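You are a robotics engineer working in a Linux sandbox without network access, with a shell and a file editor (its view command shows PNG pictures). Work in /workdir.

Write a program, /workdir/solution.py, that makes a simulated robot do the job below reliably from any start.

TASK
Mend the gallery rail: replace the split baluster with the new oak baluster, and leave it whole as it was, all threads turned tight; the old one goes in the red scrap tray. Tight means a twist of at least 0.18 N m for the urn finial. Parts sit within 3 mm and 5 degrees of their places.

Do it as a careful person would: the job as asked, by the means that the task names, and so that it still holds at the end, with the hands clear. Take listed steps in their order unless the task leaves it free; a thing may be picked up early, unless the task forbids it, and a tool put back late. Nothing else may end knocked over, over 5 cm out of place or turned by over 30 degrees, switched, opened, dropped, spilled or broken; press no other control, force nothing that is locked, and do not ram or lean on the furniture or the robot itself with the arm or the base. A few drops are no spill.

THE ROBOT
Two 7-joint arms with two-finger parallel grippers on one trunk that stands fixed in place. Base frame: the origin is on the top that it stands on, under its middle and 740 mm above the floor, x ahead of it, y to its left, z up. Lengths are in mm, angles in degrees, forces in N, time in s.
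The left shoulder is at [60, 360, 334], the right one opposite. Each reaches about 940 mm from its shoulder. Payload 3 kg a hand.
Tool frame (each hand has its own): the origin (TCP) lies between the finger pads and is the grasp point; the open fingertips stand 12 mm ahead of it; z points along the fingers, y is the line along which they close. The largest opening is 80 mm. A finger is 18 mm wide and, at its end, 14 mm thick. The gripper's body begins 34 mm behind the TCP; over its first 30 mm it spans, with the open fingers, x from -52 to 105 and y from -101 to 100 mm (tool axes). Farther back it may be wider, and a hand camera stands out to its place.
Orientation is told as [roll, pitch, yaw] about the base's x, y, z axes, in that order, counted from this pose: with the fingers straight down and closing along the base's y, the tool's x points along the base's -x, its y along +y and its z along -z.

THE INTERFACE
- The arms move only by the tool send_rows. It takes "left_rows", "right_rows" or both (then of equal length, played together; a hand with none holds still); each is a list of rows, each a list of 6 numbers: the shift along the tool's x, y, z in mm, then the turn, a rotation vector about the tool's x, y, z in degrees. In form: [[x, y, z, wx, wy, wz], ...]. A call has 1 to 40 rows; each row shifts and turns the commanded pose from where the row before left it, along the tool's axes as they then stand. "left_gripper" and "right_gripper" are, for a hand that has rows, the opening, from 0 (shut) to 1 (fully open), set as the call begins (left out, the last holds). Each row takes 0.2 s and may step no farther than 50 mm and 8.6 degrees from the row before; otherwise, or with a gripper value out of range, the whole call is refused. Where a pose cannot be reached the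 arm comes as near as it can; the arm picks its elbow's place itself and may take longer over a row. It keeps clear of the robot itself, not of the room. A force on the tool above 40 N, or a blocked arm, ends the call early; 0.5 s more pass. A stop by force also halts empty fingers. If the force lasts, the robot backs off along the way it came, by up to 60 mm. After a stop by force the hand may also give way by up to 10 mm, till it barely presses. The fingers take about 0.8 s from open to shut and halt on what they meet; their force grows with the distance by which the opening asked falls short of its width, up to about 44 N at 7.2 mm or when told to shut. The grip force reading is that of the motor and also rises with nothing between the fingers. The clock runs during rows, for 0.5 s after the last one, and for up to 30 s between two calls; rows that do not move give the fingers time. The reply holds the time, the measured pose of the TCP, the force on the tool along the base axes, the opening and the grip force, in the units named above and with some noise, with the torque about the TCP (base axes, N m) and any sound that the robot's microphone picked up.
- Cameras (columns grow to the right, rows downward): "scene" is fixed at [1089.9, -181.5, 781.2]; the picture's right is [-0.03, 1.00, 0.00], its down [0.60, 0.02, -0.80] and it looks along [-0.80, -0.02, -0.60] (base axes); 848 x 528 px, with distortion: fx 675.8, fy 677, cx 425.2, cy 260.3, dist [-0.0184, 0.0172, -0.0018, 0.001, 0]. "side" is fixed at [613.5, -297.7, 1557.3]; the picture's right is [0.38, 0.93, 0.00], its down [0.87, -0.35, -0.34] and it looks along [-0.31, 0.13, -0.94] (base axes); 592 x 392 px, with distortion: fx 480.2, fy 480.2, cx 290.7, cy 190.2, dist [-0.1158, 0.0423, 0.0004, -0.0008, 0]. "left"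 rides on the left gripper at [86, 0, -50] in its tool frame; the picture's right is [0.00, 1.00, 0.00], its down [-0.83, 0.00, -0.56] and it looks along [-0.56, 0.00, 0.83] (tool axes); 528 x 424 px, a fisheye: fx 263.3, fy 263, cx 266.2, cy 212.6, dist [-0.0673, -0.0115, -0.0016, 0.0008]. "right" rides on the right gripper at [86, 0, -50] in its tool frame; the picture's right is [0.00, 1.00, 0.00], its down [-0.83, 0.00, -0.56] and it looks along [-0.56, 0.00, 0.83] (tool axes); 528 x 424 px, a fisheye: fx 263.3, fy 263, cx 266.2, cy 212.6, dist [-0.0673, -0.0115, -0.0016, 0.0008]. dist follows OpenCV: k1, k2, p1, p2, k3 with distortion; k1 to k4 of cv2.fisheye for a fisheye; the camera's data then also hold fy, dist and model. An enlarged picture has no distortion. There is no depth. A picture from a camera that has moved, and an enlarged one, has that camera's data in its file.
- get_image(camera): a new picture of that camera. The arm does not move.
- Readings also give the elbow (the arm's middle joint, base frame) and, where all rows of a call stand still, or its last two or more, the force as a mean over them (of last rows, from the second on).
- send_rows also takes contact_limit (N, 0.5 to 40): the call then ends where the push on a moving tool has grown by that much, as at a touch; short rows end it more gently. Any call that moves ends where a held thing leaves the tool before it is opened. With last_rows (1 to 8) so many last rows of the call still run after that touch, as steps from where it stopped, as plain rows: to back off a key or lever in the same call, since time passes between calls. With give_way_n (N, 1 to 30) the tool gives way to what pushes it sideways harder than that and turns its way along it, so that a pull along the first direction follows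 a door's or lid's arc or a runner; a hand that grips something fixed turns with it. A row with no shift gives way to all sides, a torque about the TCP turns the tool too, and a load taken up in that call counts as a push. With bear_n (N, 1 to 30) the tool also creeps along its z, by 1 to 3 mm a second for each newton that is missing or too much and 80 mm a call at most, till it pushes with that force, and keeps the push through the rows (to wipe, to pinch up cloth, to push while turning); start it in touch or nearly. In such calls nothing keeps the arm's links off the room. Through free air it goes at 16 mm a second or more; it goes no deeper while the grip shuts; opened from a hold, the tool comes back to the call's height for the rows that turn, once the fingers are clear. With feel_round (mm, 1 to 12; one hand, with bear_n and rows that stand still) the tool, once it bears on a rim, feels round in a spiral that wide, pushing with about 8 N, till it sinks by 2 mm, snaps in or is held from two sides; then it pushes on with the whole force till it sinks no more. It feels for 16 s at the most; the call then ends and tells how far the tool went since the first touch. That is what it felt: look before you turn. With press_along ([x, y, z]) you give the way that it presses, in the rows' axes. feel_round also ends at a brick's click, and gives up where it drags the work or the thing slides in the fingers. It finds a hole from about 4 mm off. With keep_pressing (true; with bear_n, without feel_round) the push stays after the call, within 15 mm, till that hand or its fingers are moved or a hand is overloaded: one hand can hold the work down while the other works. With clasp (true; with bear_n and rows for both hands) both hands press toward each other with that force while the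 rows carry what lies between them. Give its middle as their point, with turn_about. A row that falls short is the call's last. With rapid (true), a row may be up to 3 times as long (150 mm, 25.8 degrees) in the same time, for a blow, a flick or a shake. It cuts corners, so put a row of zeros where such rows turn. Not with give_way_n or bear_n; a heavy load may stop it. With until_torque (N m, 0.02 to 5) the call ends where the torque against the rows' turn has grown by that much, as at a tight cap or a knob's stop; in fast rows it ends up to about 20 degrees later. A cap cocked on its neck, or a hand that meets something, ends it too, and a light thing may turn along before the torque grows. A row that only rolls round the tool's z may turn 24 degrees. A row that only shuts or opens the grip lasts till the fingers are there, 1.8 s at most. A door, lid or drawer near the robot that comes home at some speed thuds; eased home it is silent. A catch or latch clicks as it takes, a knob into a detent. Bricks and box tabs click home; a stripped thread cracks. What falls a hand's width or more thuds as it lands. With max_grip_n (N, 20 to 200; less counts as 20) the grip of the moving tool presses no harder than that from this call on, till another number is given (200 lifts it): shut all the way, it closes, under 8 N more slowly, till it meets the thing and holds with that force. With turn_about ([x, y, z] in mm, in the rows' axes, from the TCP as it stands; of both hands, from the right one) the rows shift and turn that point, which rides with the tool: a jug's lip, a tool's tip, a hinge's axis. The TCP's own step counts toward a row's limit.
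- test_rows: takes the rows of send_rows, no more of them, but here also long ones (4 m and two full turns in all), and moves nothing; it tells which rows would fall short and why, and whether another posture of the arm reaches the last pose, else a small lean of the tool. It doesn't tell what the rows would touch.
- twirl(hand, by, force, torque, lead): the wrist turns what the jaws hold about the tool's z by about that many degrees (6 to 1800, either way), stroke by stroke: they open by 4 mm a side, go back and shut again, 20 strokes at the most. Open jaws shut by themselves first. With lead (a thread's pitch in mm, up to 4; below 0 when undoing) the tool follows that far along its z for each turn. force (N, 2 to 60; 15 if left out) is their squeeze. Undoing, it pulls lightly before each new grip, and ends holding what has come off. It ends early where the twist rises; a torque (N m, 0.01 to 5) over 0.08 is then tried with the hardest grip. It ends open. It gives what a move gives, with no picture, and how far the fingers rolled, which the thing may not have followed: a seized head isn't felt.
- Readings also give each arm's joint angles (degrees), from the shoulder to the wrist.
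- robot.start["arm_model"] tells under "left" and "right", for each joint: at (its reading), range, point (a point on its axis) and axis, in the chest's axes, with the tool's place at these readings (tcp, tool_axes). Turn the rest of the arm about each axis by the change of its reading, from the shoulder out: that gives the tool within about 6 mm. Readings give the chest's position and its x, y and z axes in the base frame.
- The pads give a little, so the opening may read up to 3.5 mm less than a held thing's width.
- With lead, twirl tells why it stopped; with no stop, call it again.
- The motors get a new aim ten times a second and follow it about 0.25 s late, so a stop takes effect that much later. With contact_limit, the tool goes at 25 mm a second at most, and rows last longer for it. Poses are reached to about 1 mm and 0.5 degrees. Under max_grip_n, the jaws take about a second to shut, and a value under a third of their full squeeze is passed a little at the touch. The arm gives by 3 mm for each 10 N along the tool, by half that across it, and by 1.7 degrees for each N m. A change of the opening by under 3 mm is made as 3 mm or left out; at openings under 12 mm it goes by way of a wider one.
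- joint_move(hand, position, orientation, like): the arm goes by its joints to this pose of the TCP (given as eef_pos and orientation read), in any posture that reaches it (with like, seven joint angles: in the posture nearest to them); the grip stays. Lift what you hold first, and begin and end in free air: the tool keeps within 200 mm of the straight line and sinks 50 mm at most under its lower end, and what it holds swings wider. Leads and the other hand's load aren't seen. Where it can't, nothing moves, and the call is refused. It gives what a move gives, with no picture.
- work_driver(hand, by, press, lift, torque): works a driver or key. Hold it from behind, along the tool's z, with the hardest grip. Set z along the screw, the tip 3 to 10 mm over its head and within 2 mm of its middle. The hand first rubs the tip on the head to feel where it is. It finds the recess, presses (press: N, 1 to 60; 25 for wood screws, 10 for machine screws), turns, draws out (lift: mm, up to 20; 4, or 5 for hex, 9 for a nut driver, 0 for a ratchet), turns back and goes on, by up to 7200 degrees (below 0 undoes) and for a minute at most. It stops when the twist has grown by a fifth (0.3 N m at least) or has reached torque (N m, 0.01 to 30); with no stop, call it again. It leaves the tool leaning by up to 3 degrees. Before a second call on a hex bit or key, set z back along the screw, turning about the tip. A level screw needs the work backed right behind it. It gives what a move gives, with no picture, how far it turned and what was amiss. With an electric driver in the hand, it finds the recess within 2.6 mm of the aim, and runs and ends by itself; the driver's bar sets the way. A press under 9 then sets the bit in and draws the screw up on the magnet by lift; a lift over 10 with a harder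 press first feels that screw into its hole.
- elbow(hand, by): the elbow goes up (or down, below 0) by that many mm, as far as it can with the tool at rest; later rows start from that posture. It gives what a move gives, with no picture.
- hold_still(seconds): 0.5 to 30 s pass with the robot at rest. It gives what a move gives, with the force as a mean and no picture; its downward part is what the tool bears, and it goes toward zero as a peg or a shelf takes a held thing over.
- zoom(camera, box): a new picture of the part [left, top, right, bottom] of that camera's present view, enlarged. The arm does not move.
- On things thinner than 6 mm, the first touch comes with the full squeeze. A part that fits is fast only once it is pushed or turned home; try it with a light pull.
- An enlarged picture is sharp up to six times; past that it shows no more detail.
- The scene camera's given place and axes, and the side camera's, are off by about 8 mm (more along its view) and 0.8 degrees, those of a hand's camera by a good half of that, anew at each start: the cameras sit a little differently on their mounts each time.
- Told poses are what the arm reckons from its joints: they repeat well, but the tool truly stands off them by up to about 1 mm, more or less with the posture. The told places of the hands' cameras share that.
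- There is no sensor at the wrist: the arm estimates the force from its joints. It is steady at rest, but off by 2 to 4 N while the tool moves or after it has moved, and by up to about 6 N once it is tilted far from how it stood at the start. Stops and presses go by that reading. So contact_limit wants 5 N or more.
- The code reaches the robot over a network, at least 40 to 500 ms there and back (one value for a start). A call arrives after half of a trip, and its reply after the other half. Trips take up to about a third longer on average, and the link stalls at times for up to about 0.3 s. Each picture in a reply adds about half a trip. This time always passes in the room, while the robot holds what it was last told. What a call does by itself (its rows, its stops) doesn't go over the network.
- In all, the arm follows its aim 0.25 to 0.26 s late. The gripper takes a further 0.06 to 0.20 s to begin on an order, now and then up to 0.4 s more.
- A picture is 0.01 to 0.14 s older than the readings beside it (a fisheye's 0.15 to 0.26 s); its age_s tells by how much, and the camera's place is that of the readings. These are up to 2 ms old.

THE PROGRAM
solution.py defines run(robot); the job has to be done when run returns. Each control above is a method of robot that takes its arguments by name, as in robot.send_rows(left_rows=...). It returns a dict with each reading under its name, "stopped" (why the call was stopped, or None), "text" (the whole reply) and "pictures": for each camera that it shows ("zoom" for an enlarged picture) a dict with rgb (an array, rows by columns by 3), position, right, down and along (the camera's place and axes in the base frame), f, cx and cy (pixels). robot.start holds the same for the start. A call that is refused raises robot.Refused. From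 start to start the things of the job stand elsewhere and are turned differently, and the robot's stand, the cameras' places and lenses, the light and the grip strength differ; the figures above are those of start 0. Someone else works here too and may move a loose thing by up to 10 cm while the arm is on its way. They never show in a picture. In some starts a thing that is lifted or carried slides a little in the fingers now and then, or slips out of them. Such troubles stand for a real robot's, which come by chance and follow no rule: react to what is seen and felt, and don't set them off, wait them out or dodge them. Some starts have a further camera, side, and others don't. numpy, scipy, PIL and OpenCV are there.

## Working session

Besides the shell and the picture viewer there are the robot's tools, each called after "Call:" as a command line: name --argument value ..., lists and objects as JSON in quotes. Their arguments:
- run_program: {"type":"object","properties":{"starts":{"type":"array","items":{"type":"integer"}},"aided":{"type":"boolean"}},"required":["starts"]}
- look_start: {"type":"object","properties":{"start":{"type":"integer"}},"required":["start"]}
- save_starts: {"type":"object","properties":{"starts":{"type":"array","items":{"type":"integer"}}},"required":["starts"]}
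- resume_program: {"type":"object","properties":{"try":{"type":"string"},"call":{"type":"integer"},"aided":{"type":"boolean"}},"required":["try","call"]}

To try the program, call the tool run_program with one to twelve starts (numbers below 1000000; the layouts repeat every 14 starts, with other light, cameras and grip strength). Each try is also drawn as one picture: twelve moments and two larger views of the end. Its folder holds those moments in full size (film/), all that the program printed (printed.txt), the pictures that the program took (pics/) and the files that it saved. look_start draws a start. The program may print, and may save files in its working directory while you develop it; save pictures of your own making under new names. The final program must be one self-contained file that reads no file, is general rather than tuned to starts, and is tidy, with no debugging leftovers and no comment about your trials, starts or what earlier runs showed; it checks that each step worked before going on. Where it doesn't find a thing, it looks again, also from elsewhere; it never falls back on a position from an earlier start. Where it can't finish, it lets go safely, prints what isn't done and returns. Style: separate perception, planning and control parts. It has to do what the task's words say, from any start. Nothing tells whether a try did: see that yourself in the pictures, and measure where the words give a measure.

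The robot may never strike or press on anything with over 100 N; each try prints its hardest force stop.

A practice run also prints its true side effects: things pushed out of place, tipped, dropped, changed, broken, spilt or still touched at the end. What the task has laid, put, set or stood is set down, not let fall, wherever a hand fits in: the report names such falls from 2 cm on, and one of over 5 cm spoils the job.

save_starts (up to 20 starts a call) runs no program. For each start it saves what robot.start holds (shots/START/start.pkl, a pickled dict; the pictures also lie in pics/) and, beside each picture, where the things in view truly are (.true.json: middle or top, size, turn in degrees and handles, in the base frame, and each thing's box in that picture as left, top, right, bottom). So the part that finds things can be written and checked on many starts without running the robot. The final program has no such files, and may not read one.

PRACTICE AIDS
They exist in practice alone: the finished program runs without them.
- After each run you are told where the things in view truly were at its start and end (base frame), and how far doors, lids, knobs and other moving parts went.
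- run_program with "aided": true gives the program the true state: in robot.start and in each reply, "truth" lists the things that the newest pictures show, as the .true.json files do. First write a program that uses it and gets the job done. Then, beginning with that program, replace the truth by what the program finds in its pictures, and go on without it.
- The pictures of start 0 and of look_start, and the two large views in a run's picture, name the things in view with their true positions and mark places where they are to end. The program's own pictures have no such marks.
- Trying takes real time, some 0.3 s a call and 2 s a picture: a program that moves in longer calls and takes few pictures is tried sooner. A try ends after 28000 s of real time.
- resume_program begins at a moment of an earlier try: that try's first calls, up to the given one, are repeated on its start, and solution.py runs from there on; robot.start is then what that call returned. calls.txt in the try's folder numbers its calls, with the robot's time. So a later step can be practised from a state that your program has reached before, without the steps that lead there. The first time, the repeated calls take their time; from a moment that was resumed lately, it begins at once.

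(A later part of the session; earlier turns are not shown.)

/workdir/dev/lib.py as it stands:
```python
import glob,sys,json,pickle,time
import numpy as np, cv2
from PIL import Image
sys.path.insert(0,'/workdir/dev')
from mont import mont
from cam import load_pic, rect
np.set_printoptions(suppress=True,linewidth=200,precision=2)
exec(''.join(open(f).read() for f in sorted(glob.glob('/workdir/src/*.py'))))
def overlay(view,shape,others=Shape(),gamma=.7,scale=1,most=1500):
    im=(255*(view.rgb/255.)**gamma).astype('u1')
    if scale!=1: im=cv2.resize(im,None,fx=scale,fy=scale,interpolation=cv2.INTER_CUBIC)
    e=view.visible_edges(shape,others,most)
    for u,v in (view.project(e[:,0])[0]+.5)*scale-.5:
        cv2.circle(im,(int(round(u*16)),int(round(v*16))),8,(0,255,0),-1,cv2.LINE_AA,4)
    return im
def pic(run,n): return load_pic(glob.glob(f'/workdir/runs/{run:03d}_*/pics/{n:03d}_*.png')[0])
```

```bash
cd /workdir; cat src/25_scene.py src/30_arm.py
```

```text
# =============================================================================
# Perception: what is known of the scene
# =============================================================================

CLUTTER_HEIGHT = 280.0


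class Scene:
    """The parts of the job, the table, and whatever else stands on it."""

    def __init__(self):
        self.table = Table()
        self.clutter = Boxes.spanning((-500, 950, -800, 800, 0, CLUTTER_HEIGHT))
        self.frame = Part("gallery base", FRAME_KIND)
        self.balusters = [Part("baluster", BALUSTER_KIND, flat_pose(x, 0, BALUSTER_SEAT)) for x in MORTISES]
        self.sub_rail = Part("sub rail", SUB_RAIL_KIND, flat_pose(0, 0, POST_TOP))
        self.top_rail = Part("top rail", TOP_RAIL_KIND, flat_pose(0, 0, TOP_RAIL_SEAT))
        self.finials = [Part("finial", FINIAL_KIND, flat_pose(x, 0, FINIAL_SEAT)) for x in STUDS]
        self.new = Part("new baluster", BALUSTER_KIND)
        self.tray = Part("scrap tray", TRAY_KIND)
        self.split = None
        self.parts = [self.frame, *self.balusters, self.sub_rail, self.top_rail, *self.finials, self.new, self.tray]
        for part in self.parts:
            if part.seat is not None:
                part.put(part.seat, self.frame)

    def seated(self):
        return [part for part in self.parts if part.base is self.frame]

    def loose(self):
        return [part for part in self.parts if part.base is None and part.offset is not None]

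    def standing(self, skip=()):
        """The parts with a known place, apart from those in a hand."""
        seated = self.seated() if self.frame.offset is not None else []
        return [part for part in self.loose() + seated if part not in skip]

    def lying_on(self, part):
        """What has to come off the frame before this part can."""
        if part.base is not self.frame:
            return []
        return [other for other in self.seated() if other.seat[2, 3] > part.seat[2, 3]]

    def in_tray(self, part):
        if part.base is not None or part.offset is None or self.tray.offset is None:
            return False
        return (np.abs(apply(inverse(self.tray.pose), part.middle)) < [80, 50, 40]).all()

    def assembly(self, skip=()):
        """The frame with all that sits in it, as one shape."""
        return sum((part.kind.shape.at(part.offset) for part in self.seated() if part not in skip), FRAME)

    def screens(self, skip=()):
        """The parts as obstacles to the view. The tray is open, so it hides nothing."""
        return sum((part.kind.shape.blank().at(part.pose) for part in self.standing(skip) if part is not self.tray),
                   Shape())

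    def boxes(self, skip=()):
        return sum((part.kind.boxes.at(part.pose) for part in self.standing(skip)), Boxes())

    def obstacles(self, skip=()):
        return self.boxes(skip) + self.clutter

    def footprint(self, parts):
        """Distance of each grid cell from these parts, seen from above."""
        mask = np.zeros(GRID.shape[:2], np.uint8)
        for part in parts:
            boxes = part.kind.boxes.at(part.pose)
            corners = boxes.centre[:, None] + (boxes.half[:, None] * CORNERS) @ boxes.axes.transpose(0, 2, 1)
            cells = np.rint((corners.reshape(-1, 3) - GRID[0, 0])[:, 1::-1] / CELL).astype(np.int32)
            cv2.fillConvexPoly(mask, cv2.convexHull(cells), 1)
        return ndimage.distance_transform_edt(mask == 0) * CELL if mask.any() else np.full(mask.shape, 1000.0)

    def mark_clutter(self, feet):
        """Takes every patch of the table that is neither bare nor explained for a tall obstacle."""
        table = self.table
        near_parts = self.footprint(self.standing())
        near_robot = np.min([np.linalg.norm(GRID - foot, axis=-1) for foot in feet], 0) < 150
        near_robot |= np.linalg.norm(GRID, axis=-1) < 100
        unknown = ~table.bare & (table.inside > 10) & (near_parts > 70) & ~near_robot
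        unknown = ndimage.binary_opening(unknown, iterations=3)
        table.bare |= (near_parts < 30) & (table.inside > 0) & ~near_robot
        spans = []
        for column in range(0, unknown.shape[1] - 10, 10):
            for rows, in ndimage.find_objects(ndimage.label(unknown[:, column:column + 10].any(1))[0]):
                columns = column + np.flatnonzero(unknown[rows, column:column + 10].any(0))
                low, high = GRID[rows.start, columns[0]], GRID[rows.stop - 1, columns[-1]]
                spans.append((low[0], high[0], low[1], high[1], 0, CLUTTER_HEIGHT))
        self.clutter = Boxes.spanning(*spans)

    def nearest_work(self, foot):
        """The end of the gallery that lies nearest to an arm's foot."""
        if self.frame.offset is None:
            return X * 250
        ends = apply(self.frame.pose, [X * x for x in STUDS])
        return ends[np.argmin(np.linalg.norm(ends - foot, axis=1))]

    def within_room(self, points):
        """Not negative where a hand is over the table or high in front of the robot."""
        x, y, z = points.T
        high = np.minimum.reduce([z - 350, x, 720 - x, 520 - np.abs(y)])
        return np.maximum(self.table.depth(points) + 100, high)


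# =============================================================================
# Planning: the robot's shape and free ways for it
# =============================================================================

FULL_OPENING = 80.0
HAND_BODY = Boxes.spanning((-22, 22, -101, 101, -60, -34), (-32, 32, -101, 101, -112, -60),
                           (-52, -20, -20, 20, -80, -40), (66, 106, -20, 20, -76, -33),
                           (30, 80, -8, 8, -108, -58))
MAST = (np.array([[-15 - 0.2 * (z - 100), 0, z] for z in range(100, 900, 30)]
                 + [[x, 0, 75] for x in (-70, -25, 15, 45)] + [[0, 0, 15]], float),
        np.array([26.0] * 27 + [36] * 4 + [55]))
FIXED_SPHERES = 3     # an arm's first spheres never move
TRUNK_SPHERES = 11    # foot, shoulder and upper arm, which its own wrist can meet
WRIST_SPHERES = 20    # the spheres from here on belong to the wrist


def hand_boxes(opening):
    y = opening / 2
    fingers = [(-9.5, 9.5, side * (y + inner), side * (y + outer), z0, z1)
               for side in (-1, 1)
               for inner, outer, z0, z1 in ((0, 15, -6, 12.5), (3, 26, -34, -6))]
    return HAND_BODY + Boxes.spanning(*fingers)


class Arm:
    """Kinematics and collision spheres of one arm, for many postures at once."""

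    def __init__(self, name, model, chest):
        self.name = name
        self.home = np.array(model["at"])
        self.low, self.high = np.array(model["range"]).T
        self.points = apply(chest, model["point"])
        self.axes = unit(np.array(model["axis"]) @ chest[:3, :3].T)
        self.cross = np.array([np.cross(np.eye(3), axis) for axis in self.axes])
        self.tool = chest @ pose(model["tcp"], Rotation.from_matrix(np.transpose(model["tool_axes"])).as_matrix())
        self.foot = self.points[0] * [1, 1, 0]
        self.mirror = -np.sign(self.foot[1])
        self.q = self.home.copy()
        self.refused = np.zeros((0, 7))

    def chain(self, q):
        """Points and axes of the joints, and the tool's pose."""
        angle = np.radians(np.atleast_2d(q) - self.home)[..., None, None]
        R, t = np.tile(np.eye(3), (len(angle), 1, 1)), 0.0
        points, axes = [], []
        for i, K in enumerate(self.cross):
            points.append(R @ self.points[i] + t)
            axes.append(R @ self.axes[i])
            R = R @ (np.eye(3) + np.sin(angle[:, i]) * K + (1 - np.cos(angle[:, i])) * (K @ K))
            t = points[-1] - R @ self.points[i]
        T = np.tile(np.eye(4), (len(angle), 1, 1))
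        T[:, :3, :3], T[:, :3, 3] = R, t
        return np.stack(points, 1), np.stack(axes, 1), T @ self.tool

    def tool_at(self, q):
        return self.chain(q)[2]

    def may_reach(self, poses):
        """A quick test by the distance from the shoulder to the point above the hand."""
        span = np.linalg.norm([apply(T, -Z * 207) - self.points[1] for T in poses], axis=1)
        return span.min() > 170 and span.max() < 800

    def solve(self, T, seeds, rounds=40):
        """Postures for the tool pose T, each by least motion from its seed, and which of them reach it."""
        q = np.array(seeds, float, ndmin=2)
        for _ in range(rounds):
            points, axes, tool = self.chain(q)
            spin = Rotation.from_matrix(T[:3, :3] @ tool[:, :3, :3].transpose(0, 2, 1)).as_rotvec()
            error = np.c_[(T[:3, 3] - tool[:, :3, 3]) / 300, spin]
            size = np.linalg.norm(error, axis=1)
            if size.max() < 1e-4:
                break
            J = np.concatenate([np.cross(axes, tool[:, None, :3, 3] - points) / 300, axes], 2)
            H = J.transpose(0, 2, 1) @ J + (1e-5 + 0.05 * size ** 2)[:, None, None] * np.eye(6)
            q = np.clip(q + np.degrees(J @ np.linalg.solve(H, error[..., None]))[..., 0], self.low, self.high)
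        return q, size < 1e-3

    def spheres(self, q):
        """Centres and radii of spheres that cover the links, and the tool's pose."""
        points, axes, tool = self.chain(q)
        S, E, W = points[:, 1], points[:, 3], points[:, 4]
        a2, a4, a6 = (self.mirror * axes[:, i] for i in (1, 3, 5))
        upper = unit(points[:, 2] - S)
        fore = axes[:, 4] * np.sign((axes[:, 4] * (W - E)).sum(1))[:, None]
        tcp, z = tool[:, :3, 3], tool[:, :3, 2]
        cover = [(S - Z * 305, 88), (S - Z * 230, 65), (S - Z * 170, 58),
                 (S - Z * 115 - a2 * 15, 58), (S - Z * 60 - a2 * 40, 58), (S - a2 * 72, 58), (S, 60),
                 (S + a2 * 72, 58), (S + upper * 60 + a2 * 40, 58), (S + upper * 115 + a2 * 15, 58),
                 (S + upper * 170, 58), (S + upper * 225, 58), ((S + upper * 225 + E) / 2 - a4 * 25, 58),
                 (E - a4 * 52, 57), (E, 57), (E + a4 * 52, 57), ((E + W - fore * 300) / 2 + a4 * 20, 58),
                 (W - fore * 285, 58), (W - fore * 230, 58), (W - fore * 175 + a6 * 45, 45),
                 (W - fore * 130 + a6 * 75, 36), (W - fore * 85 + a6 * 85, 36), (W - fore * 40 + a6 * 80, 42),
                 (W + a6 * 75, 50), (W + a6 * 15, 52), ((W + tcp - z * 207) / 2, 52)]
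        cover += [(tcp - z * back, 48) for back in (270, 240, 205, 170, 135)]
        return np.stack([c for c, _ in cover], 1), np.array([r for _, r in cover], float), tool

    def hull(self, q):
        """Spheres round the whole arm and its hand in one posture."""
        centres, radii, tool = self.spheres(q)
        hand = [(0, y, -72) for y in (-75, -25, 25, 75)] + [(80, 0, -60), (0, -35, -10), (0, 35, -10)]
        return np.r_[centres[0], apply(tool[0], hand)], np.r_[radii, [56] * 4, [38] * 3]

    def rest_posture(self, towards):
        """Hand high, the shoulder square to a point and the upper arm leaning away from it."""
        bearing = np.clip(heading(towards - self.foot), -125, 125)
        return np.array([bearing * self.axes[0, 2], -28, 0, 62, 0, 110, -45.0])


Reach = namedtuple("Reach", "postures score")
LINK_MARGIN = 14.0
TRAVEL_MARGIN = 25.0
JOINT_MARGIN = 2.5


class Planner:
    """Finds postures and ways that keep clear of the robot and of what stands on the table."""

    def __init__(self, arms, scene):
        self.arms, self.scene = arms, scene
        self.random = np.random.default_rng(0)

    def other(self, arm):
        return next(a for a in self.arms.values() if a is not arm)

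    def rest_posture(self, arm):
        return arm.rest_posture(self.scene.nearest_work(arm.foot))

    def hand_gap(self, poses, boxes, skip=()):
        """Free room between boxes that ride on the tool and the things on the table."""
        return boxes.gap(np.asarray(poses), self.scene.obstacles(skip))

    def gaps(self, arm, q, boxes, skip=(), other_rests=False):
        """Free room round the links, and round the hand, in each posture. It counts less near a refused one."""
        centres, radii, tool = arm.spheres(q)
        other = self.other(arm)
        fixed, fixed_radii = (np.concatenate(pair) for pair in zip(
            MAST, other.hull(self.rest_posture(other) if other_rests else other.q)))
        moving, r = centres[:, FIXED_SPHERES:], radii[FIXED_SPHERES:]
        trunk, trunk_radii = centres[:, :TRUNK_SPHERES], radii[:TRUNK_SPHERES]
        wrist, wrist_radii = centres[:, WRIST_SPHERES:], radii[WRIST_SPHERES:]
        square = (moving ** 2).sum(-1)[..., None] + (fixed ** 2).sum(-1) - 2 * moving @ fixed.T
        link = np.minimum.reduce([
            (np.sqrt(np.maximum(square, 0)) - r[:, None] - fixed_radii).min((1, 2)),
            (np.linalg.norm(wrist[:, :, None] - trunk[:, None], axis=-1)
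             - wrist_radii[:, None] - trunk_radii).min((1, 2)),
            (wrist[..., 2] - wrist_radii).min(1)])
        link -= 15 * (np.abs(np.atleast_2d(q)[:, None] - arm.refused)[..., :6].max(2) < 10).sum(1)
        solids = self.scene.obstacles(skip)
        if len(solids.half):
            link = np.minimum(link, (solids.distance(wrist[:, 2:]) - wrist_radii[2:, None]).min((1, 2)))
        near = np.concatenate([centres[:, :WRIST_SPHERES], np.broadcast_to(fixed, (len(tool),) + fixed.shape)], 1)
        near = (near - tool[:, None, :3, 3]) @ tool[:, :3, :3]
        room = boxes.distance(near) - np.r_[radii[:WRIST_SPHERES], fixed_radii][:, None]
        return np.minimum(link, room.min((1, 2))), boxes.gap(tool, solids)

    def reach(self, arm, path, opening, skip=(), margin=4.0, near=None, load=Boxes(), loaded_from=0):
        """The best postures along a path that the tool follows on straight lines, or None.

        The load is in the hand from that pose of the path on.
        """
        boxes = hand_boxes(opening)
        legs = [[path[0]]] + [interpolate(a, b, 45, 15) for a, b in zip(path, path[1:])]
        steps, marks = np.concatenate(legs), np.cumsum([len(leg) for leg in legs]) - 1
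        hand_room = self.hand_gap(steps, boxes, skip).min()
        if (hand_room < margin or boxes.lowest(steps).min() < 0.5 or not arm.may_reach(path)
                or self.scene.within_room(steps[:, :3, 3]).min() < 0):
            return None
        near = arm.q if near is None else near
        track = self.tracks(arm, steps, near)
        if not len(track):
            return None
        slack = np.minimum(track - arm.low, arm.high - track).min((1, 2))
        room = self.least_room(arm, track, boxes, skip)
        if len(load.half):
            room = np.minimum(room, self.least_room(arm, track[:, marks[loaded_from]:], load, skip))
        elbow = arm.chain(track[:, -1])[0][:, 3, 2]
        score = (np.minimum(room, 45) / 45 + np.minimum(slack, 15) / 15 + min(hand_room, 20) / 20
                 + np.minimum(elbow, 600) / 200 - np.abs(track[:, 0] - near).mean(1) / 150 - 6)
        score[(room < max(margin, LINK_MARGIN)) | (elbow < 400)] = -np.inf
        best = np.argmax(score)
        return Reach(track[best, marks], score[best]) if np.isfinite(score[best]) else None

    def tracks(self, arm, steps, near):
        """Runs of postures that follow the steps by least motion, each from another start."""
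        seeds = self.random.uniform([-60, -70, -90, 60, -120, 0, -200], [60, 70, 90, 170, 120, 150, 110], (60, 7))
        seeds[:, 0] += heading(steps[0][:3, 3] - arm.foot) * arm.axes[0, 2]
        q, reached = arm.solve(steps[0], np.r_[[near], np.clip(seeds, arm.low, arm.high)], 25)
        track = q[reached][:, None]
        for T in steps[1:]:
            if len(track):
                q, reached = arm.solve(T, track[:, -1], 8)
                reached &= np.abs(q - track[:, -1]).max(1) < 30
                track = np.concatenate([track, q[:, None]], 1)[reached]
        return track[np.minimum(track - arm.low, arm.high - track).min((1, 2), initial=99) > JOINT_MARGIN]

    def least_room(self, arm, tracks, boxes, skip):
        return self.gaps(arm, tracks.reshape(-1, 7), boxes, skip, True)[0].reshape(len(tracks), -1).min(1)

    def roll_range(self, arm, q, opening, skip):
        """How far the tool can roll from a posture, backwards and forwards."""
        T, ends = arm.tool_at(q)[0], []
        for step in (-5, 5):
            track = [q]
            for roll in np.arange(1, 31) * step:
                (posture,), (reached,) = arm.solve(T @ turn(Z, roll), track[-1], 6)
                if not reached or np.minimum(posture - arm.low, arm.high - posture).min() < 2 * JOINT_MARGIN:
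                    break
                track.append(posture)
            link, hand = self.gaps(arm, np.array(track), hand_boxes(opening), skip, True)
            ends.append(step * np.argmin(np.r_[(link > LINK_MARGIN)[1:] & (hand > 4)[1:], False]))
        return ends

    def route(self, arm, start, goal, opening, load=Boxes(), skip=(), other_rests=False):
        """Postures between which the arm can move straight by its joints, the last being the goal.

        A load stays low, over the table and about as upright as at the ends.
        """
        boxes = hand_boxes(opening) + load

        def measures(q):
            link, hand = self.gaps(arm, q, boxes, skip, other_rests)
            points, _, tool = arm.chain(q)
            rows = [link, hand, boxes.lowest(tool), points[:, 3, 2], self.scene.within_room(tool[:, :3, 3])]
            if len(load.half):
                rows += [self.scene.table.depth(tool[:, :3, 3]), -tool[:, 2, 2] * 100, -tool[:, 2, 3]]
            return np.transpose(rows)

        ends = measures(np.array([start, goal])).min(0)
        wanted = np.array([TRAVEL_MARGIN, TRAVEL_MARGIN, 70, 450, 0, 40, 85, -380][:len(ends)])
        least = np.minimum(wanted, ends - np.array([1, 1, 5, 30, 20, 10, 12, 40][:len(ends)]))

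        def free(a, b):
            count = int(np.abs(b - a).max() / 2) + 2
            return (measures(np.linspace(a, b, count)) >= least).all()

        way = [start, goal] if free(start, goal) else self.search(arm, start, goal, free, len(load.half) > 0)
        for _ in range(40 if len(way) > 2 else 0):
            i, j = np.sort(self.random.choice(len(way) - 1, 2, replace=len(way) < 3))
            a, b = (way[k] + self.random.uniform() * (way[k + 1] - way[k]) for k in (i, j))
            if i < j and free(a, b):
                way = way[:i + 1] + [a, b] + way[j + 1:]
        short = [way[0]]
        while len(way) > 1:
            way = way[next((j for j in range(len(way) - 1, 1, -1) if free(way[0], way[j])), 1):]
            short.append(way[0])
        return short[1:]

    def carrying(self, arm, q, like):
        """A posture near q that holds a load low, and tilted as in the posture like."""
        T, model = arm.tool_at([q, like])
        axes = rotation(Z * (heading(T[:3, 1]) - heading(model[:3, 1]))) @ model[:3, :3]
        return arm.solve(pose((*T[:2, 3], self.random.uniform(150, 350)), axes), q, 10)[0][0]

    def search(self, arm, start, goal, free, loaded):
        """Grows a tree of free moves from each end until the two meet."""
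        trees = [([start], [None]), ([goal], [None])]

        def grow(tree, target):
            nodes, parents = tree
            index = int(np.argmin(np.linalg.norm(np.array(nodes) - target, axis=1)))
            for _ in range(8):
                gap = np.linalg.norm(target - nodes[index])
                step = nodes[index] + (target - nodes[index]) * min(1, 20 / max(gap, 1e-9))
                if not free(nodes[index], step):
                    break
                nodes.append(step)
                parents.append(index)
                index = len(nodes) - 1
                if gap <= 20:
                    return index, True
            return index, False

        def branch(tree, index):
            return [] if index is None else branch(tree, tree[1][index]) + [tree[0][index]]

        for attempt in range(500 if loaded else 2500):
            this, that = trees[attempt % 2], trees[1 - attempt % 2]
            middle = start + (goal - start) * self.random.uniform()
            target = np.clip(middle + self.random.normal(0, 15 + attempt / 25, 7), arm.low + 2, arm.high - 2)
            if loaded:
                target = self.carrying(arm, target, (start, goal)[attempt % 2])
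            tip, _ = grow(this, target)
            joint, met = grow(that, this[0][tip])
            if met:
                way = branch(this, tip) + branch(that, joint)[-2::-1]
                return way[::-1] if attempt % 2 else way
        raise Trouble("no free way for the arm")
```

```bash
cd /workdir; cat src/35_plan.py; cat dev/dry.py dev/st.py dev/ed.py
```

```text
# =============================================================================
# Planning: views, grasps and places to park
# =============================================================================

APPROACH = 45.0         # the last straight stretch to a grasp
CARRY_HEIGHT = 80.0     # above all that lies loose
FINIAL_GRIP = 30.0
FINGER_ROOM = 42.0
HAND_ROOM = {"top rail": 120, "sub rail": 120, "baluster": 160, "tray": 160}   # from the middle, for a tall neighbour
LEAST_STROKE, LONGEST_STROKE = 40, 150


def viewing_pose(target, bearing, distance, lean=0.0):
    """A tool pose whose camera looks down at the target along a bearing, leaning further from the vertical by lean."""
    T = tool_down((0, 0, 0), bearing) @ turn(Y, -lean)
    sight = rotation(Y * -25) @ Z
    return shifted(T, target - apply(T, CAMERA_ON_TOOL[:3, 3] + sight * distance))


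def backed(T, distance):
    return T @ pose(-Z * distance)


def raised(T, height):
    return shifted(T, Z * height)


def all_round(T, step):
    return [turn(Z, angle) @ T for angle in range(0, 360, step)]


def baluster_grasp(tilt):
    """On the top block, the fingers leaning by tilt from the axis and the camera facing the foot."""
    return backed(pose((0, 0, 123), rotation(Y * tilt)) @ turn(X, 180), 8)


# grasps: tool poses in the part's axes; symmetry: the turn about its z that leaves it the same;
# width: what the fingers hold; opening: theirs on the way; look: where the tool stands to see it, from the grasp;
# pins: its points that have to meet the frame; entry: how high over its seat they meet it
Handling = namedtuple("Handling", "grasps symmetry width opening look pins entry")
RAIL_LOOK, RAIL_PINS = pose((70, 0, -150)), [X * x for x in STUDS]
HANDLING = {
    "finial": Handling(all_round(tool_down(Z * FINIAL_GRIP, 0), 30), 30, 34, 56,
                       pose(-Z * 70), [Z * 0], STUD_TOP - FINIAL_SEAT),
    "top rail": Handling(all_round(tool_down(Z * 15.5, 0) @ turn(Y, 12), 180), 180, 51, 74,
                         RAIL_LOOK, RAIL_PINS, STUD_TOP - TOP_RAIL_SEAT),
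    "sub rail": Handling(all_round(tool_down(Z * 14, 0), 180), 180, 40, 64,
                         RAIL_LOOK, RAIL_PINS, STUD_TOP - POST_TOP),
    "baluster": Handling(all_round(baluster_grasp(55), 90) + all_round(baluster_grasp(48), 90), 90, 22, 31,
                         pose(-Z * 90), [Z * 0], BASE_TOP - BALUSTER_SEAT),
}


def handling(part):
    return HANDLING[part.kind.name]


def is_rail(part):
    return part.kind is TOP_RAIL_KIND or part.kind is SUB_RAIL_KIND


def turns_of(part, T, least_step=0):
    """The poses that look the same as T."""
    return [T @ spin for spin in all_round(pose(), max(handling(part).symmetry, least_step))]


def way_in(part, T):
    """From where the part is looked at to its grasp T."""
    return [T @ handling(part).look, backed(T, APPROACH), T]


def way_out(part, T, on_frame):
    """From the grasp T into free air."""
    if not on_frame:
        return [raised(T, CARRY_HEIGHT)]
    if part.kind is BALUSTER_KIND:
        return [raised(T, 26), shifted(T, Z * 62 - unit(T[:3, 2] * [1, 1, 0]) * 70)]
    return [raised(T, handling(part).entry + 30)]


def parking_gap(part, other):
    """Room to leave between two parts on the table, so that the fingers get at either."""
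    return 60 if any(thing.kind is BALUSTER_KIND for thing in (part, other)) else FINGER_ROOM


Goal = namedtuple("Goal", "places merit")   # the places of a goal differ only in how the part is turned
Access = namedtuple("Access", "place postures score")
Transfer = namedtuple("Transfer", "arm grasp pick drop")


class Dispatcher:
    """Chooses the arm, the grasp and the goal for moving a part."""

    def __init__(self, planner):
        self.planner, self.scene = planner, planner.scene
        self.handicap = {name: 0.0 for name in HANDS}

    def seat(self, part):
        """A rail goes back the way round that it was, if it can."""
        return [Goal([Place(T, self.scene.frame)], -5.0 * (is_rail(part) and T[0, 0] < 0))
                for T in turns_of(part, part.seat)]

    def scrap_places(self):
        return [Goal([Place(T, self.scene.tray) for T in turns_of(self.scene.split, spot @ resting.pose)], merit)
                for y, yaw, merit in ((0, 0, 0), (15, 0, -0.5), (-15, 0, -0.5), (0, 18, -1), (0, -18, -1))
                for spot in [flat_pose(0, y, TRAY_FLOOR, yaw)] for resting in BALUSTER_KIND.restings]

    def parking(self, part):
        """Bare places for a part, the best first. For the top rail, first those with room for the sub rail beside it."""
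        scene = self.scene
        room = np.minimum(room_inside(scene.table.bare) - 12, scene.table.inside - 22)
        for other in scene.standing([part]):
            if other.base is not scene.frame:
                room = np.minimum(room, scene.footprint([other]) - parking_gap(part, other))
                if part.kind is FINIAL_KIND:
                    room = np.minimum(room, np.linalg.norm(GRID - other.middle, axis=-1) - HAND_ROOM.get(other.kind.name, 0))
        length, width, _ = part.kind.restings[0].size
        spots = self.spots(room, length, width, part.middle)
        if part is scene.top_rail and scene.sub_rail.base is scene.frame:
            beside = SUB_RAIL_KIND.restings[0].size[1] + FINGER_ROOM + 15
            spots = [(spot @ pose(Y * side * beside / 2), merit + 3)
                     for spot, merit in self.spots(room, length, width + beside, part.middle) for side in (-1, 1)] + spots
        restings = part.kind.restings[:2 if part.kind is BALUSTER_KIND else 1]
        return [Goal([Place(T) for resting in restings for T in turns_of(part, spot @ resting.pose, 60)], merit)
                for spot, merit in spots]

    def spots(self, room, length, width, origin, count=30):
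        """Different flat poses at which a rectangle has room, each with its merit, the best first."""
        centres = GRID[::2, ::2][room[::2, ::2] > width / 2]
        yaws = np.arange(0, 180, 5 if length > width else 180)
        points = np.array(list(product(np.linspace(-length, length, 13) / 2, (-width / 2, 0, width / 2), [0])))
        spare = np.transpose([on_grid(room, centres[:, None] + apply(turn(Z, yaw), points)).min(1) for yaw in yaws])
        merit = (np.minimum(spare, 50) / 50 + np.minimum(self.scene.table.depth(centres), 200)[:, None] / 200
                 + (np.minimum(centres[:, 0], 200) / 200 - np.linalg.norm((centres - origin)[:, :2], axis=1) / 400)[:, None])
        merit[spare < 0] = -np.inf
        found = []
        while len(found) < count and np.isfinite(merit).any():
            i, j = np.unravel_index(np.argmax(merit), merit.shape)
            found.append((flat_pose(*centres[i], yaws[j]), merit[i, j]))
            alike = np.abs((yaws - yaws[j] + 90) % 180 - 90) < 20
            merit[np.ix_(np.linalg.norm(centres - centres[i], axis=1) < 55, alike)] = -np.inf
        return found

    def parking_with_room_left(self, part):
        """The same, but for a finial first those that keep room for the rails that have still to come off."""
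        scene, stand_ins = self.scene, []
        with suppress(Trouble):
            for rail in (scene.top_rail, scene.sub_rail):
                if part.kind is FINIAL_KIND and rail.base is scene.frame:
                    place = self.transfer(rail, self.parking(rail)).drop.place
                    stand_ins.append(Part(rail.name, rail.kind))
                    stand_ins[-1].put(place.pose)
                    scene.parts.append(stand_ins[-1])
        roomy = self.parking(part) if stand_ins else []
        scene.parts = [other for other in scene.parts if other not in stand_ins]
        return [Goal(places, merit + 5) for places, merit in roomy] + self.parking(part)

    def access(self, arm, part, place, grasp, near=None):
        """How the arm gets to a part at a place and away with it, or None."""
        T, on_frame = place.pose @ grasp, place.base is self.scene.frame
        skip = [part] + self.scene.lying_on(part)
        reach = self.planner.reach(arm, way_in(part, T) + way_out(part, T, on_frame), handling(part).opening, skip, 2.5,
                                   near, part.kind.boxes.at(inverse(grasp)), 2)
        if reach and on_frame and part.kind is FINIAL_KIND:
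            stroke = np.ptp(self.planner.roll_range(arm, reach.postures[2], handling(part).opening, skip))
            reach = stroke >= LEAST_STROKE and reach._replace(score=reach.score + min(stroke, LONGEST_STROKE) / 60)
        return Access(place, reach.postures, reach.score) if reach else None

    def picks(self, part):
        """Arms and grasps that get at a part where it is, the best first."""
        found = [(arm, grasp, self.access(arm, part, part, grasp))
                 for arm in self.planner.arms.values() for grasp in handling(part).grasps]
        return sorted((f for f in found if f[2]), key=lambda f: self.handicap[f[0].name] - f[2].score)

    def drops(self, arm, part, grasp, goals, near, enough=5):
        """Ways to bring a part that is held by this grasp to one of the goals, the best first.

        A rail is awkward to swing round, so that counts against a place.
        """
        found = []
        for places, merit in sorted(goals, key=lambda goal: -goal.merit):
            ways = []
            for access in filter(None, (self.access(arm, part, place, grasp, near) for place in places)):
                swing = is_rail(part) * angle_between(access.place.pose[:3, 0], part.pose[:3, 0])
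                ways.append(access._replace(score=access.score + merit - swing / 60))
            found += sorted(ways, key=lambda access: -access.score)[:1]
            if len(found) == enough:
                break
        return sorted(found, key=lambda access: -access.score)

    def transfer(self, part, goals):
        """The best way to take a part up and to bring it to one of the goals."""
        options = []
        for arm, grasp, pick in self.picks(part):
            same_arm = [option for option in options if option.arm is arm]
            if len(same_arm) < (4 if part.kind is FINIAL_KIND else 10):
                options += [Transfer(arm, grasp, pick, drop)
                            for drop in self.drops(arm, part, grasp, goals, pick.postures[-1])]
        options.sort(key=lambda t: self.handicap[t.arm.name] - t.pick.score - t.drop.score)
        for option in options:
            with suppress(Trouble):
                self.planner.route(option.arm, option.pick.postures[-1], option.drop.postures[-1],
                                   handling(part).width, part.kind.boxes.at(inverse(option.grasp)),
                                   [part] + self.scene.lying_on(part), True)
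                return option
        raise Trouble(f"no way to move the {part.name}")
from st import *
def dry(job,tag):
    sc,d,P=job.scene,job.dispatcher,job.body.planner; extra=[]
    for a in P.arms.values(): a.q=P.rest_posture(a)
    def move(part,goals):
        t0=time.process_time()
        t=d.transfer(part,goals); arm=t.arm; o=P.other(arm); o.q=P.rest_posture(o)
        w=P.route(arm,arm.q,t.pick.postures[0],handling(part).opening)
        w2=P.route(arm,t.pick.postures[-1],t.drop.postures[-1],handling(part).width,part.kind.boxes.at(inverse(t.grasp)),[part])
        st=P.roll_range(arm,(t.pick if part.base else t.drop).postures[2],56,[part]) if part.kind is FINIAL_KIND else ''
        pl=t.drop.place
        if pl.base is sc.frame: part.put(pl.offset,sc.frame); part.tight=True
        else: part.put(pl.pose); extra.append(part.kind.boxes.at(part.pose))
        arm.q=t.drop.postures[1]
        out.append(f"{part.name[:5]}:{arm.name[0]} {t.pick.score:.1f}/{t.drop.score:.1f} w{len(w)},{len(w2)} {st} {time.process_time()-t0:.0f}s".replace('np.int64',''))
    job.move=move; job.inspected=True; out=[]; t0=time.process_time()
    while (s:=job.next_step()):
        try: s[1]()
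        except Trouble as e: out.append(f'FAIL {s[0]}: {e}'); break
    print(tag,f'cpu {time.process_time()-t0:.0f}',' | '.join(out),flush=True)
    cv2.imwrite(f'/workdir/dev/view/dry{tag}.png',draw(sc,extra)[...,::-1])
def layout(n):
    have={0:20,2:20,1:21,4:21,5:21,6:21,7:21,8:21,11:21}; have.update({int(k):int(v) for k,v in json.load(open('/workdir/dev/have.json')).items()})
    job=state(have[n],n)
    if have[n]==20:
        job.scene.table.map(job.scout.views); job.scene.mark_clutter([a.foot for a in job.body.planner.arms.values()])
    job.scout.views=[]
    return job
if __name__=='__main__':
    for n in map(int,sys.argv[1:]): dry(layout(n),n)
from lib import *
import os
class U(pickle.Unpickler):
    def persistent_load(s,k): return globals()[k]
def state(run,start,pat='*explored*'):
    return U(open(sorted(glob.glob(f'/workdir/runs/{run:03d}_start{start}/state_{pat}'))[-1],'rb')).load()
def draw(scene,extra=(),arms=()):
    t=scene.table; im=np.zeros(t.bare.shape+(3,),'u1'); im[t.inside>0]=(90,90,90); im[t.bare]=(60,140,140)
    im=cv2.resize(im,None,fx=2,fy=2,interpolation=cv2.INTER_NEAREST)
    def box(b,col):
        for c,a,h in zip(b.centre,b.axes,b.half):
            k=c+(h*CORNERS)@a.T; cv2.polylines(im,[cv2.convexHull(((k-GRID[0,0])[:,1::-1]/CELL*2).astype(np.int32))],True,col,1)
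    box(scene.clutter,(255,0,255)); box(scene.boxes(),(255,255,0))
    for b in extra: box(b,(255,128,0))
    for y in (-360,0,360): cv2.circle(im,(int((y+800)/CELL*2),int((500+(60 if y else 0))/CELL*2)),int((88 if y else 55)/CELL*2),(255,255,255),1)
    return im
def sub(f,a,b,n=1):
    f='/workdir/src/'+f if not f.startswith('/') else f
    s=open(f).read(); assert s.count(a)>=1,(f,a); open(f,'w').write(s.replace(a,b) if n==0 else s.replace(a,b,n))
def between(f,a,b,new):
    f='/workdir/src/'+f if not f.startswith('/') else f
    s=open(f).read(); i=s.index(a); j=s.index(b,i) if b else len(s); open(f,'w').write(s[:i]+new+s[j:])
```

```bash
cd /workdir; cat src/40_control.py src/45_scout.py
```

```text
# =============================================================================
# Control
# =============================================================================

STILL = [0.0] * 6
WIGGLE = np.array([1.5, 1.5, -2.0, 0.5, 0.5, 1.2])


class Link:
    """Passes calls to the robot and keeps its newest readings."""

    def __init__(self, robot):
        self.robot = robot
        self.readings = dict(robot.start)
        self.hands = {name: Hand(self, name) for name in HANDS}

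    def call(self, control, **arguments):
        try:
            reply = getattr(self.robot, control)(**arguments)
        except self.robot.Refused as refusal:
            if "like" in arguments:
                arm = self.hands[arguments["hand"]].arm
                arm.refused = np.r_[arm.refused, [arguments["like"]]]
            raise Refusal(f"{control} was refused: {refusal}")
        self.readings.update(reply)
        for hand in self.hands.values():
            hand.arm.q = hand.read("joint angles")
        return reply


class Hand:
    """One arm with its gripper and camera.

    aim: the pose that it has been told to take; way_back: poses that lead from there into free air
    """

    def __init__(self, link, name):
        self.link, self.name = link, name
        start = link.readings
        picture = start["pictures"][name]
        self.mount = Mount(View(picture, Mount()).tool[:3, 3] - self.read("eef_pos"))
        self.calibrated = False
        self.first_view = View(picture, self.mount)
        self.arm = Arm(name, start["arm_model"][name], pose(start["chest position"], np.transpose(start["chest axes"])))
        self.aim = self.pose
        self.at_rest = True
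        self.opening = FULL_OPENING
        self.way_back = []

    def read(self, what):
        return np.array(self.link.readings[f"{self.name}_{what}"], float)

    @property
    def pose(self):
        axes = Rotation.from_euler("xyz", self.read("orientation"), degrees=True).as_matrix()
        return pose(self.read("eef_pos"), axes @ FINGERS_DOWN)

    @property
    def width(self):
        return float(self.read("gripper_width"))

    def error(self):
        """From where the tool is to where it should be, in its own axes."""
        return untwist(inverse(self.pose) @ self.aim)

    def send(self, rows, **options):
        """Plays rows. Tells whether they ended early at the touch that was asked for."""
        rows = np.round(rows, 4).tolist()
        self.at_rest = not np.any(rows[-1])
        for first in range(0, len(rows), 40):
            stopped = self.link.call("send_rows", **{f"{self.name}_rows": rows[first:first + 40]}, **options)["stopped"]
            if stopped:
                self.aim = self.pose
                if "as much as was asked" not in stopped:
                    raise Trouble(f"the {self.name} hand was stopped: {stopped}")
                return True
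        return False

    def line(self, target, step=25.0, swing=6.0, trim=0.0, **options):
        """Goes straight to a pose, taking out that share of the present error. Tells whether a touch ended it."""
        way = [self.aim] + interpolate(self.aim, target, step, swing)
        rows = [untwist(inverse(a) @ b) for a, b in zip(way, way[1:])]
        rows[0] += trim * np.clip(self.error(), -2, 2)
        if self.send(rows, **options):
            return True
        self.aim = target
        error = self.error()
        if np.linalg.norm(error[:3]) > 12 or np.linalg.norm(error[3:]) > 5:
            self.aim = self.pose
            raise Trouble(f"the {self.name} arm fell short")
        return False

    def glide(self, target, limit=9):
        """Goes straight to a pose where nothing should be in the way."""
        if self.line(target, step=5, contact_limit=limit):
            raise Trouble(f"something is in the way of the {self.name} hand")

    def lower(self, target):
        """Goes slowly down to a pose or to a touch; tells whether it touched. A stop well short is tried again."""
        touched = self.line(target, step=2, contact_limit=6)
        if touched and self.pose[2, 3] - target[2, 3] > 5.5:
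            self.aim = raised(target, self.pose[2, 3] - target[2, 3])
            self.send([STILL])
            touched = self.line(target, step=1, contact_limit=7)
        return touched

    def back_out(self):
        while self.way_back:
            self.glide(self.way_back[0], 15)
            del self.way_back[0]

    def roll(self, angle):
        count = int(abs(angle) / 20) + 1
        self.send([[0, 0, 0, 0, 0, angle / count]] * count)
        self.aim = self.aim @ turn(Z, angle)

    def roll_to(self, target):
        """Rolls round the fingers' axis to the target's side, then goes to it."""
        self.roll(heading(self.aim[:3, :3].T @ target[:3, 0]))
        self.line(target, trim=0.6)

    def settle(self, points, tolerance=0.3, tries=12):
        """Shakes off the joints' friction till these points of the tool stand over where they should."""
        for attempt in range(tries):
            miss = (apply(self.pose, points) - apply(self.aim, points))[:, :2]
            if np.linalg.norm(miss, axis=1).max() < tolerance + 0.04 * attempt:
                break
            self.send([WIGGLE, untwist(inverse(twist(WIGGLE))) + 0.5 * np.clip(self.error(), -2, 2), STILL])

    def follow(self, postures):
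        """Moves by the joints through postures, in steps short enough to keep to the planned way."""
        for goal in postures:
            ends = self.arm.tool_at([self.arm.q, goal])[:, :3, 3]
            count = int(max(np.abs(goal - self.arm.q)[:6].max() / 45, abs(goal - self.arm.q)[6] / 90,
                            np.linalg.norm(ends[1] - ends[0]) / 200)) + 1
            for q in np.linspace(self.arm.q, goal, count + 1)[1:]:
                T = self.arm.tool_at(q)[0]
                angles = Rotation.from_matrix(T[:3, :3] @ FINGERS_DOWN).as_euler("xyz", degrees=True)
                stopped = self.link.call("joint_move", hand=self.name, position=T[:3, 3].tolist(),
                                         orientation=angles.tolist(), like=q.tolist())["stopped"]
                self.aim, self.at_rest = self.pose if stopped else T, False
                if stopped:
                    raise Trouble(f"the {self.name} arm was stopped: {stopped}")

    def open(self, width):
        self.opening = width
        if abs(width - self.width) > 2:
            self.send([STILL], **{f"{self.name}_gripper": min(width / FULL_OPENING, 1.0)})

    def close(self, force=200):
        self.send([STILL, STILL], max_grip_n=force, **{f"{self.name}_gripper": 0.0})

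    def grips(self, width):
        return -4 < self.width - width < 2.5 and self.read("grip_force") > 5

    def twirl(self, angle, torque):
        """One stroke along a thread. Gives why it ended early, if it did."""
        reply = self.link.call("twirl", hand=self.name, by=float(angle), lead=float(np.sign(angle) * THREAD_PITCH),
                               force=40, torque=torque)
        self.aim, self.at_rest = self.pose, True
        return reply["stopped"] or ""

    def twist_felt(self):
        """The torque against a forward roll."""
        return -self.read("moment") @ self.pose[:3, 2]

    def cover(self):
        boxes = hand_boxes(self.width)
        return solid(Boxes(*(a[[0, -4, -3, -2, -1]] for a in (boxes.centre, boxes.axes, boxes.half))), 0.8)

    def picture(self, control, **arguments):
        if not self.at_rest:
            self.send([STILL])
        picture, = self.link.call(control, camera=self.name, **arguments)["pictures"].values()
        return View(picture, self.mount, self.cover())

    def look(self):
        return self.picture("get_image")

    def close_ups(self, shape, others, margin):
        """Enlarged pictures of where the shape is expected."""
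        expected = copy(self.first_view)
        expected.tool, expected.cover = self.pose, self.cover()
        return [self.picture("zoom", box=box) for box in zoom_boxes(expected, shape, others, margin)]


class Body:
    """Both arms, moved on planned ways. While one works, the other rests."""

    def __init__(self, robot, scene):
        self.hands, self.scene = Link(robot).hands, scene
        self.planner = Planner({name: hand.arm for name, hand in self.hands.items()}, scene)

    def held(self, hand):
        return next((part for part in self.scene.parts if part.base is hand), None)

    def other(self, hand):
        return next(other for other in self.hands.values() if other is not hand)

    def travel(self, hand, q):
        part = self.held(hand)
        load = part.kind.boxes.at(part.offset) if part else Boxes()
        for _ in range(3):
            with suppress(Refusal):
                return hand.follow(self.planner.route(hand.arm, hand.arm.q, q, hand.width, load))
        raise Trouble(f"the {hand.name} arm cannot get there")

    def rest(self, hand):
        q = self.planner.rest_posture(hand.arm)
        if np.abs(q - hand.arm.q).max() > 8:
            self.travel(hand, q)

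    def visit(self, hand, poses):
        """Goes to the first of these poses that it can reach; tells whether there was one."""
        for T in poses:
            reach = self.planner.reach(hand.arm, [T], hand.width, margin=TRAVEL_MARGIN)
            if reach:
                self.rest(self.other(hand))
                self.travel(hand, reach.postures[0])
                return True
        return False


# =============================================================================
# Control: looking for parts and measuring them
# =============================================================================

SURVEY = np.array([(400, 250, 0), (300, -50, 0), (100, -150, 0), (-50, 150, 0)], float)
AROUND = np.array([(0, 0, 0), (110, 110, 0), (-110, 110, 0), (0, -150, 0)], float)
GALLERY_SLABS = [(394, 48, 176), (400, 62, 20)]
SHAFT = np.outer(np.arange(14, 128, 2), Z)
ROUGH_MATCH, GOOD_MATCH = 0.4, 0.55
FINE_SPREAD = np.array([1.5, 1.5, 1.5, 0.6, 0.6, 1.2])
FRAME_SPREAD = (4, 4, 1, 0.15, 0.15, 1.2)
HELD_SPREAD = (4, 0.5, 4, 0.5, 5, 0.5)


def level_with(part, T):
    """The middle of a part at pose T, with z up and x the way that it is longest."""
    boxes = part.kind.boxes
    longest = T[:3, np.argmax(boxes.half.max(0))]
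    return flat_pose(*apply(T, boxes.centre.mean(0)), heading(longest))


def misplacement(part, A, B):
    """How far a part's corners lie apart between two of its poses."""
    corners = part.kind.boxes.centre[0] + part.kind.boxes.half[0] * CORNERS
    return np.linalg.norm(apply(A, corners) - apply(B, corners), axis=1).max()


def poses_over(part, T):
    """Tool poses from which to see a loose part at pose T, the best first."""
    level = level_with(part, T)
    return [viewing_pose(level[:3, 3], heading(level[:3, 0]) + side, far)
            for far in (280, 380, 500) for side in (90, -90, 45, -45, 135, -135, 0, 180)]


class Scout:
    """Keeps the scene up to date with the hands' cameras."""

    def __init__(self, body):
        self.body, self.scene = body, body.scene
        self.views = []

    def overview(self, hand, targets):
        """Pictures of places on the table from high up."""
        views = []
        for target in targets:
            away = heading(target - hand.arm.foot)
            if self.body.visit(hand, [viewing_pose(target, away + side, 540) for side in (180, 135, -135, 90, -90, 0)]):
                views.append(hand.look())
        return views

    def explore(self, hand):
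        """Gets to know the table, the gallery with its split baluster, the new one and the tray."""
        scene = self.scene
        self.views += self.overview(hand, SURVEY)
        scene.table.map(self.views)
        self.find_gallery(self.views)
        whole, enlarged = self.calibrate(hand)
        self.views += whole
        scene.table.map(self.views)
        split = self.find_split(enlarged)
        for part in (scene.tray, scene.new):
            if not self.recognise(hand, part, self.views):
                self.search(part)
        scene.mark_clutter([arm.foot for arm in self.body.planner.arms.values()])
        scene.split, scene.new.seat, split.name = split, split.seat, "split baluster"

    def find_gallery(self, views):
        scene = self.scene
        slabs = GALLERY_SLABS[scene.top_rail.base is not scene.frame:]
        fits = [fit_pose([view], scene.assembly(), guess, (8, 8, 4, 0.6, 0.6, 3))
                for guess in outline_candidates(views, "wood", slabs, scene.table.inside > 0) for view in views]
        fits = [fit for fit in fits if fit.match > 0.45]
        if not fits:
            raise Trouble("the gallery is not in sight")
        T = max(fits, key=lambda fit: fit.match * min(fit.count, 300)).pose
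        if scene.frame.offset is not None and T[:3, 0] @ scene.frame.pose[:3, 0] < 0:
            T = T @ turn(Z, 180)
        scene.frame.note(flat_pose(*T[:2, 3], 0, heading(T[:3, 0])))

    def calibrate(self, hand):
        """Measures where the camera sits on the tool, by looking at the gallery from several sides.

        Gives the whole and the enlarged pictures that it took.
        """
        scene, sightings, whole, enlarged = self.scene, [], [], []
        shape, others = scene.assembly(), scene.screens([scene.frame] + scene.seated())
        target, yaw = apply(scene.frame.pose, Z * 110), heading(scene.frame.pose[:3, 0])
        for bearing, lean in ((90, 15), (45, 0), (315, 0), (270, 15), (225, 0), (135, 0)):
            if not self.body.visit(hand, [viewing_pose(target, yaw + bearing, far, lean) for far in (330, 390)]):
                continue
            whole.append(hand.look())
            rough = fit_pose(whole[-1:], shape, scene.frame.pose, (7, 7, 5, 0.6, 0.6, 1.5), others)
            views = hand.close_ups(shape.at(rough.pose), others, 3)
            fit = fit_pose(views, shape, rough.pose, (2, 2, 2, 0.6, 0.6, 0.6), others)
            if fit.match > GOOD_MATCH:
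                sightings.append((views[0].tool, hand.mount.pose, fit))
                enlarged += views
        if len(sightings) < 3:
            raise Trouble(f"the {hand.name} camera could not be calibrated")
        hand.mount.pose, frame = solve_mount(sightings)
        scene.frame.note(frame)
        hand.calibrated = True
        return whole, enlarged

    def taped(self, part, views):
        """How plainly a band of blue tape shows on a baluster, from 0 to 1."""
        shares = share_of_colour(views, apply(part.pose, SHAFT), "blue", self.scene.screens([part]))
        return ndimage.uniform_filter1d(shares, 3).max()

    def find_split(self, views):
        marks = [self.taped(baluster, views) for baluster in self.scene.balusters]
        second, best = sorted(marks)[-2:]
        if best < second + 0.2:
            raise Trouble("no baluster is marked as split")
        return self.scene.balusters[np.argmax(marks)]

    def recognise(self, hand, part, views):
        """Picks a loose part out in these views and makes sure of it from close by. Tells whether it did."""
        scene, kind = self.scene, part.kind
        known = [other for other in scene.standing([part, scene.tray]) if not other.lost]
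        others = solid(scene.boxes([other for other in scene.parts if other not in known]))
        allowed = (scene.table.inside > 0) & (scene.footprint(known) > 0)
        candidates = []
        for size in dict.fromkeys(resting.size for resting in kind.restings):
            for spot in outline_candidates(views, kind.colour, [size], allowed, others):
                guesses = [spot @ resting.pose for resting in kind.restings if resting.size == size]
                fits = [fit_pose(views, kind.shape, guess, (5, 5, 0.05, 0.05, 0.05, 5), others, spot) for guess in guesses]
                candidates.append((max(fit.match for fit in fits), [fit.pose for fit in fits]))
        for match, guesses in sorted(candidates, key=lambda candidate: -candidate[0])[:3]:
            if match > 0.25 and self.body.visit(hand, poses_over(part, guesses[0])):
                close, level = hand.close_ups(kind.shape.at(guesses[0]), others, 12), level_with(part, guesses[0])
                fits = [fit_pose(close, kind.shape, guess, (4, 4, 0.05, 0.05, 0.05, 3), others, level) for guess in guesses]
                fit = max(fits, key=lambda fit: fit.match)
                if fit.match > GOOD_MATCH:
                    part.note(fit.pose)
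                    return True
        return False

    def search(self, part):
        """Looks for a lost part round where it was, then all over the table, with either hand."""
        rounds = [SURVEY] if part.offset is None else [part.middle * [1, 1, 0] + AROUND, SURVEY]
        for hand in sorted(self.body.hands.values(), key=lambda hand: not hand.calibrated):
            for targets in rounds:
                views = self.overview(hand, targets)
                if part is self.scene.frame:
                    return self.find_gallery(views)
                if not hand.calibrated:
                    self.calibrate(hand)
                if self.recognise(hand, part, views):
                    return
        raise Trouble(f"the {part.name} was not found")

    def sight(self, hand, shape, guess, spread, others, pivot):
        """Fits a shape in the whole picture, then in enlarged parts of it. Gives its pose and those, or None."""
        fit = fit_pose([hand.look()], shape, guess, spread, others, pivot)
        if fit.match > ROUGH_MATCH:
            views = hand.close_ups(shape.at(fit.pose), others, 3)
            fit = fit_pose(views, shape, fit.pose, np.minimum(spread, FINE_SPREAD), others,
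                           fit.pose @ inverse(guess) @ pivot)
            if fit.match > GOOD_MATCH:
                return fit.pose, views
        return None, []

    def measure(self, hand, part):
        """Measures a loose part, or the frame that bears it, from where the hand is. Gives the pictures."""
        scene, held = self.scene, self.body.held(hand)
        blind = held.kind.shape.blank().at(held.pose) if held else Shape()
        if scene.frame in (part, part.base):
            part, shape, spread = scene.frame, scene.assembly(), FRAME_SPREAD
            others, pivot = scene.screens([part] + scene.seated()), part.pose
        else:
            shape, spread = part.kind.shape, (3, 3, 0.05, 0.05, 0.05, 0.01 if part.kind is FINIAL_KIND else 2)
            others, pivot = scene.screens([part]), level_with(part, part.pose)
        T, views = self.sight(hand, shape, part.pose, spread, others + blind, pivot)
        if T is None:
            part.lose()
            raise Trouble(f"the {part.name} is not where it was")
        part.note(T)
        return views

    def confirm(self, hand, part):
        """Makes sure at a glance that a part is still where it is taken to be."""
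        unscrewed = part.kind is FINIAL_KIND and part.base is self.scene.frame and not part.tight
        spread = (1.5, 1.5, 3 if unscrewed else 0.05, 0.05, 0.05, 0.01 if part.kind is FINIAL_KIND else 0.5)
        fit = fit_pose([hand.look()], part.kind.shape, part.pose, spread, self.scene.screens([part]),
                       level_with(part, part.pose))
        if fit.match < ROUGH_MATCH or misplacement(part, fit.pose, part.pose) > (9 if unscrewed else 4):
            if part.base is None:
                part.lose()
            raise Trouble(f"the {part.name} is not where it was")

    def measure_held(self, hand, part):
        """Measures how a part lies between the fingers."""
        if not hand.grips(handling(part).width):
            raise Trouble(f"the {part.name} has left the fingers")
        for spread in (HELD_SPREAD, np.multiply(HELD_SPREAD, [3, 1, 3, 1, 3, 1])):
            T, _ = self.sight(hand, part.kind.shape, part.pose, spread, self.scene.screens(), hand.pose)
            if T is not None:
                return part.note(T)
        raise Trouble(f"the {part.name} does not lie properly in the fingers")

    def stud_foot(self, hand, part):
        """Where the stud for a held finial comes out of the top rail."""
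        scene, seat = self.scene, self.scene.frame.pose @ part.seat
        shape = STUD.at(pose(-Z * FINIAL_SEAT)) + hole(circle(3.55, 0))
        others = FINIAL.blank().at(part.pose) + TOP_RAIL.blank().at(scene.top_rail.pose)
        views = hand.close_ups(turned((15, 0), (15, 1)).at(seat), others, 3)
        fit = fit_pose(views, shape, seat, (1.5, 1.5, 0.02, 0.02, 0.02, 0.01), others)
        return (fit.pose if fit.match > GOOD_MATCH else seat)[:3, 3]

    def inspect(self):
        """Looks at the mended gallery from the side and into the tray, and notes what is out of place."""
        scene = self.scene
        target, yaw = apply(scene.frame.pose, Z * 120), heading(scene.frame.pose[:3, 0])
        hand = self.post([viewing_pose(target, yaw + bearing, far, lean) for lean in (25, 12) for far in (330, 400)
                          for bearing in (90, 270, 65, 115, 245, 295)])
        views = self.measure(hand, scene.frame)
        for part in scene.seated():
            fit = fit_pose(views, part.kind.shape, part.pose, (0.3, 0.3, 3, 0.3, 0.5, 0.01), scene.screens([part]))
            if fit.count > 30 and (fit.match < ROUGH_MATCH or misplacement(part, fit.pose, part.pose) > 2.5):
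                part.astray = True
        hand = self.post(poses_over(scene.tray, scene.tray.pose))
        self.measure(hand, scene.tray)
        self.measure(hand, scene.split)

    def post(self, poses):
        """Brings a calibrated hand to one of these poses, and gives that hand."""
        for hand in self.body.hands.values():
            if hand.calibrated and self.body.visit(hand, poses):
                return hand
        raise Trouble("there is no place to look from")
```

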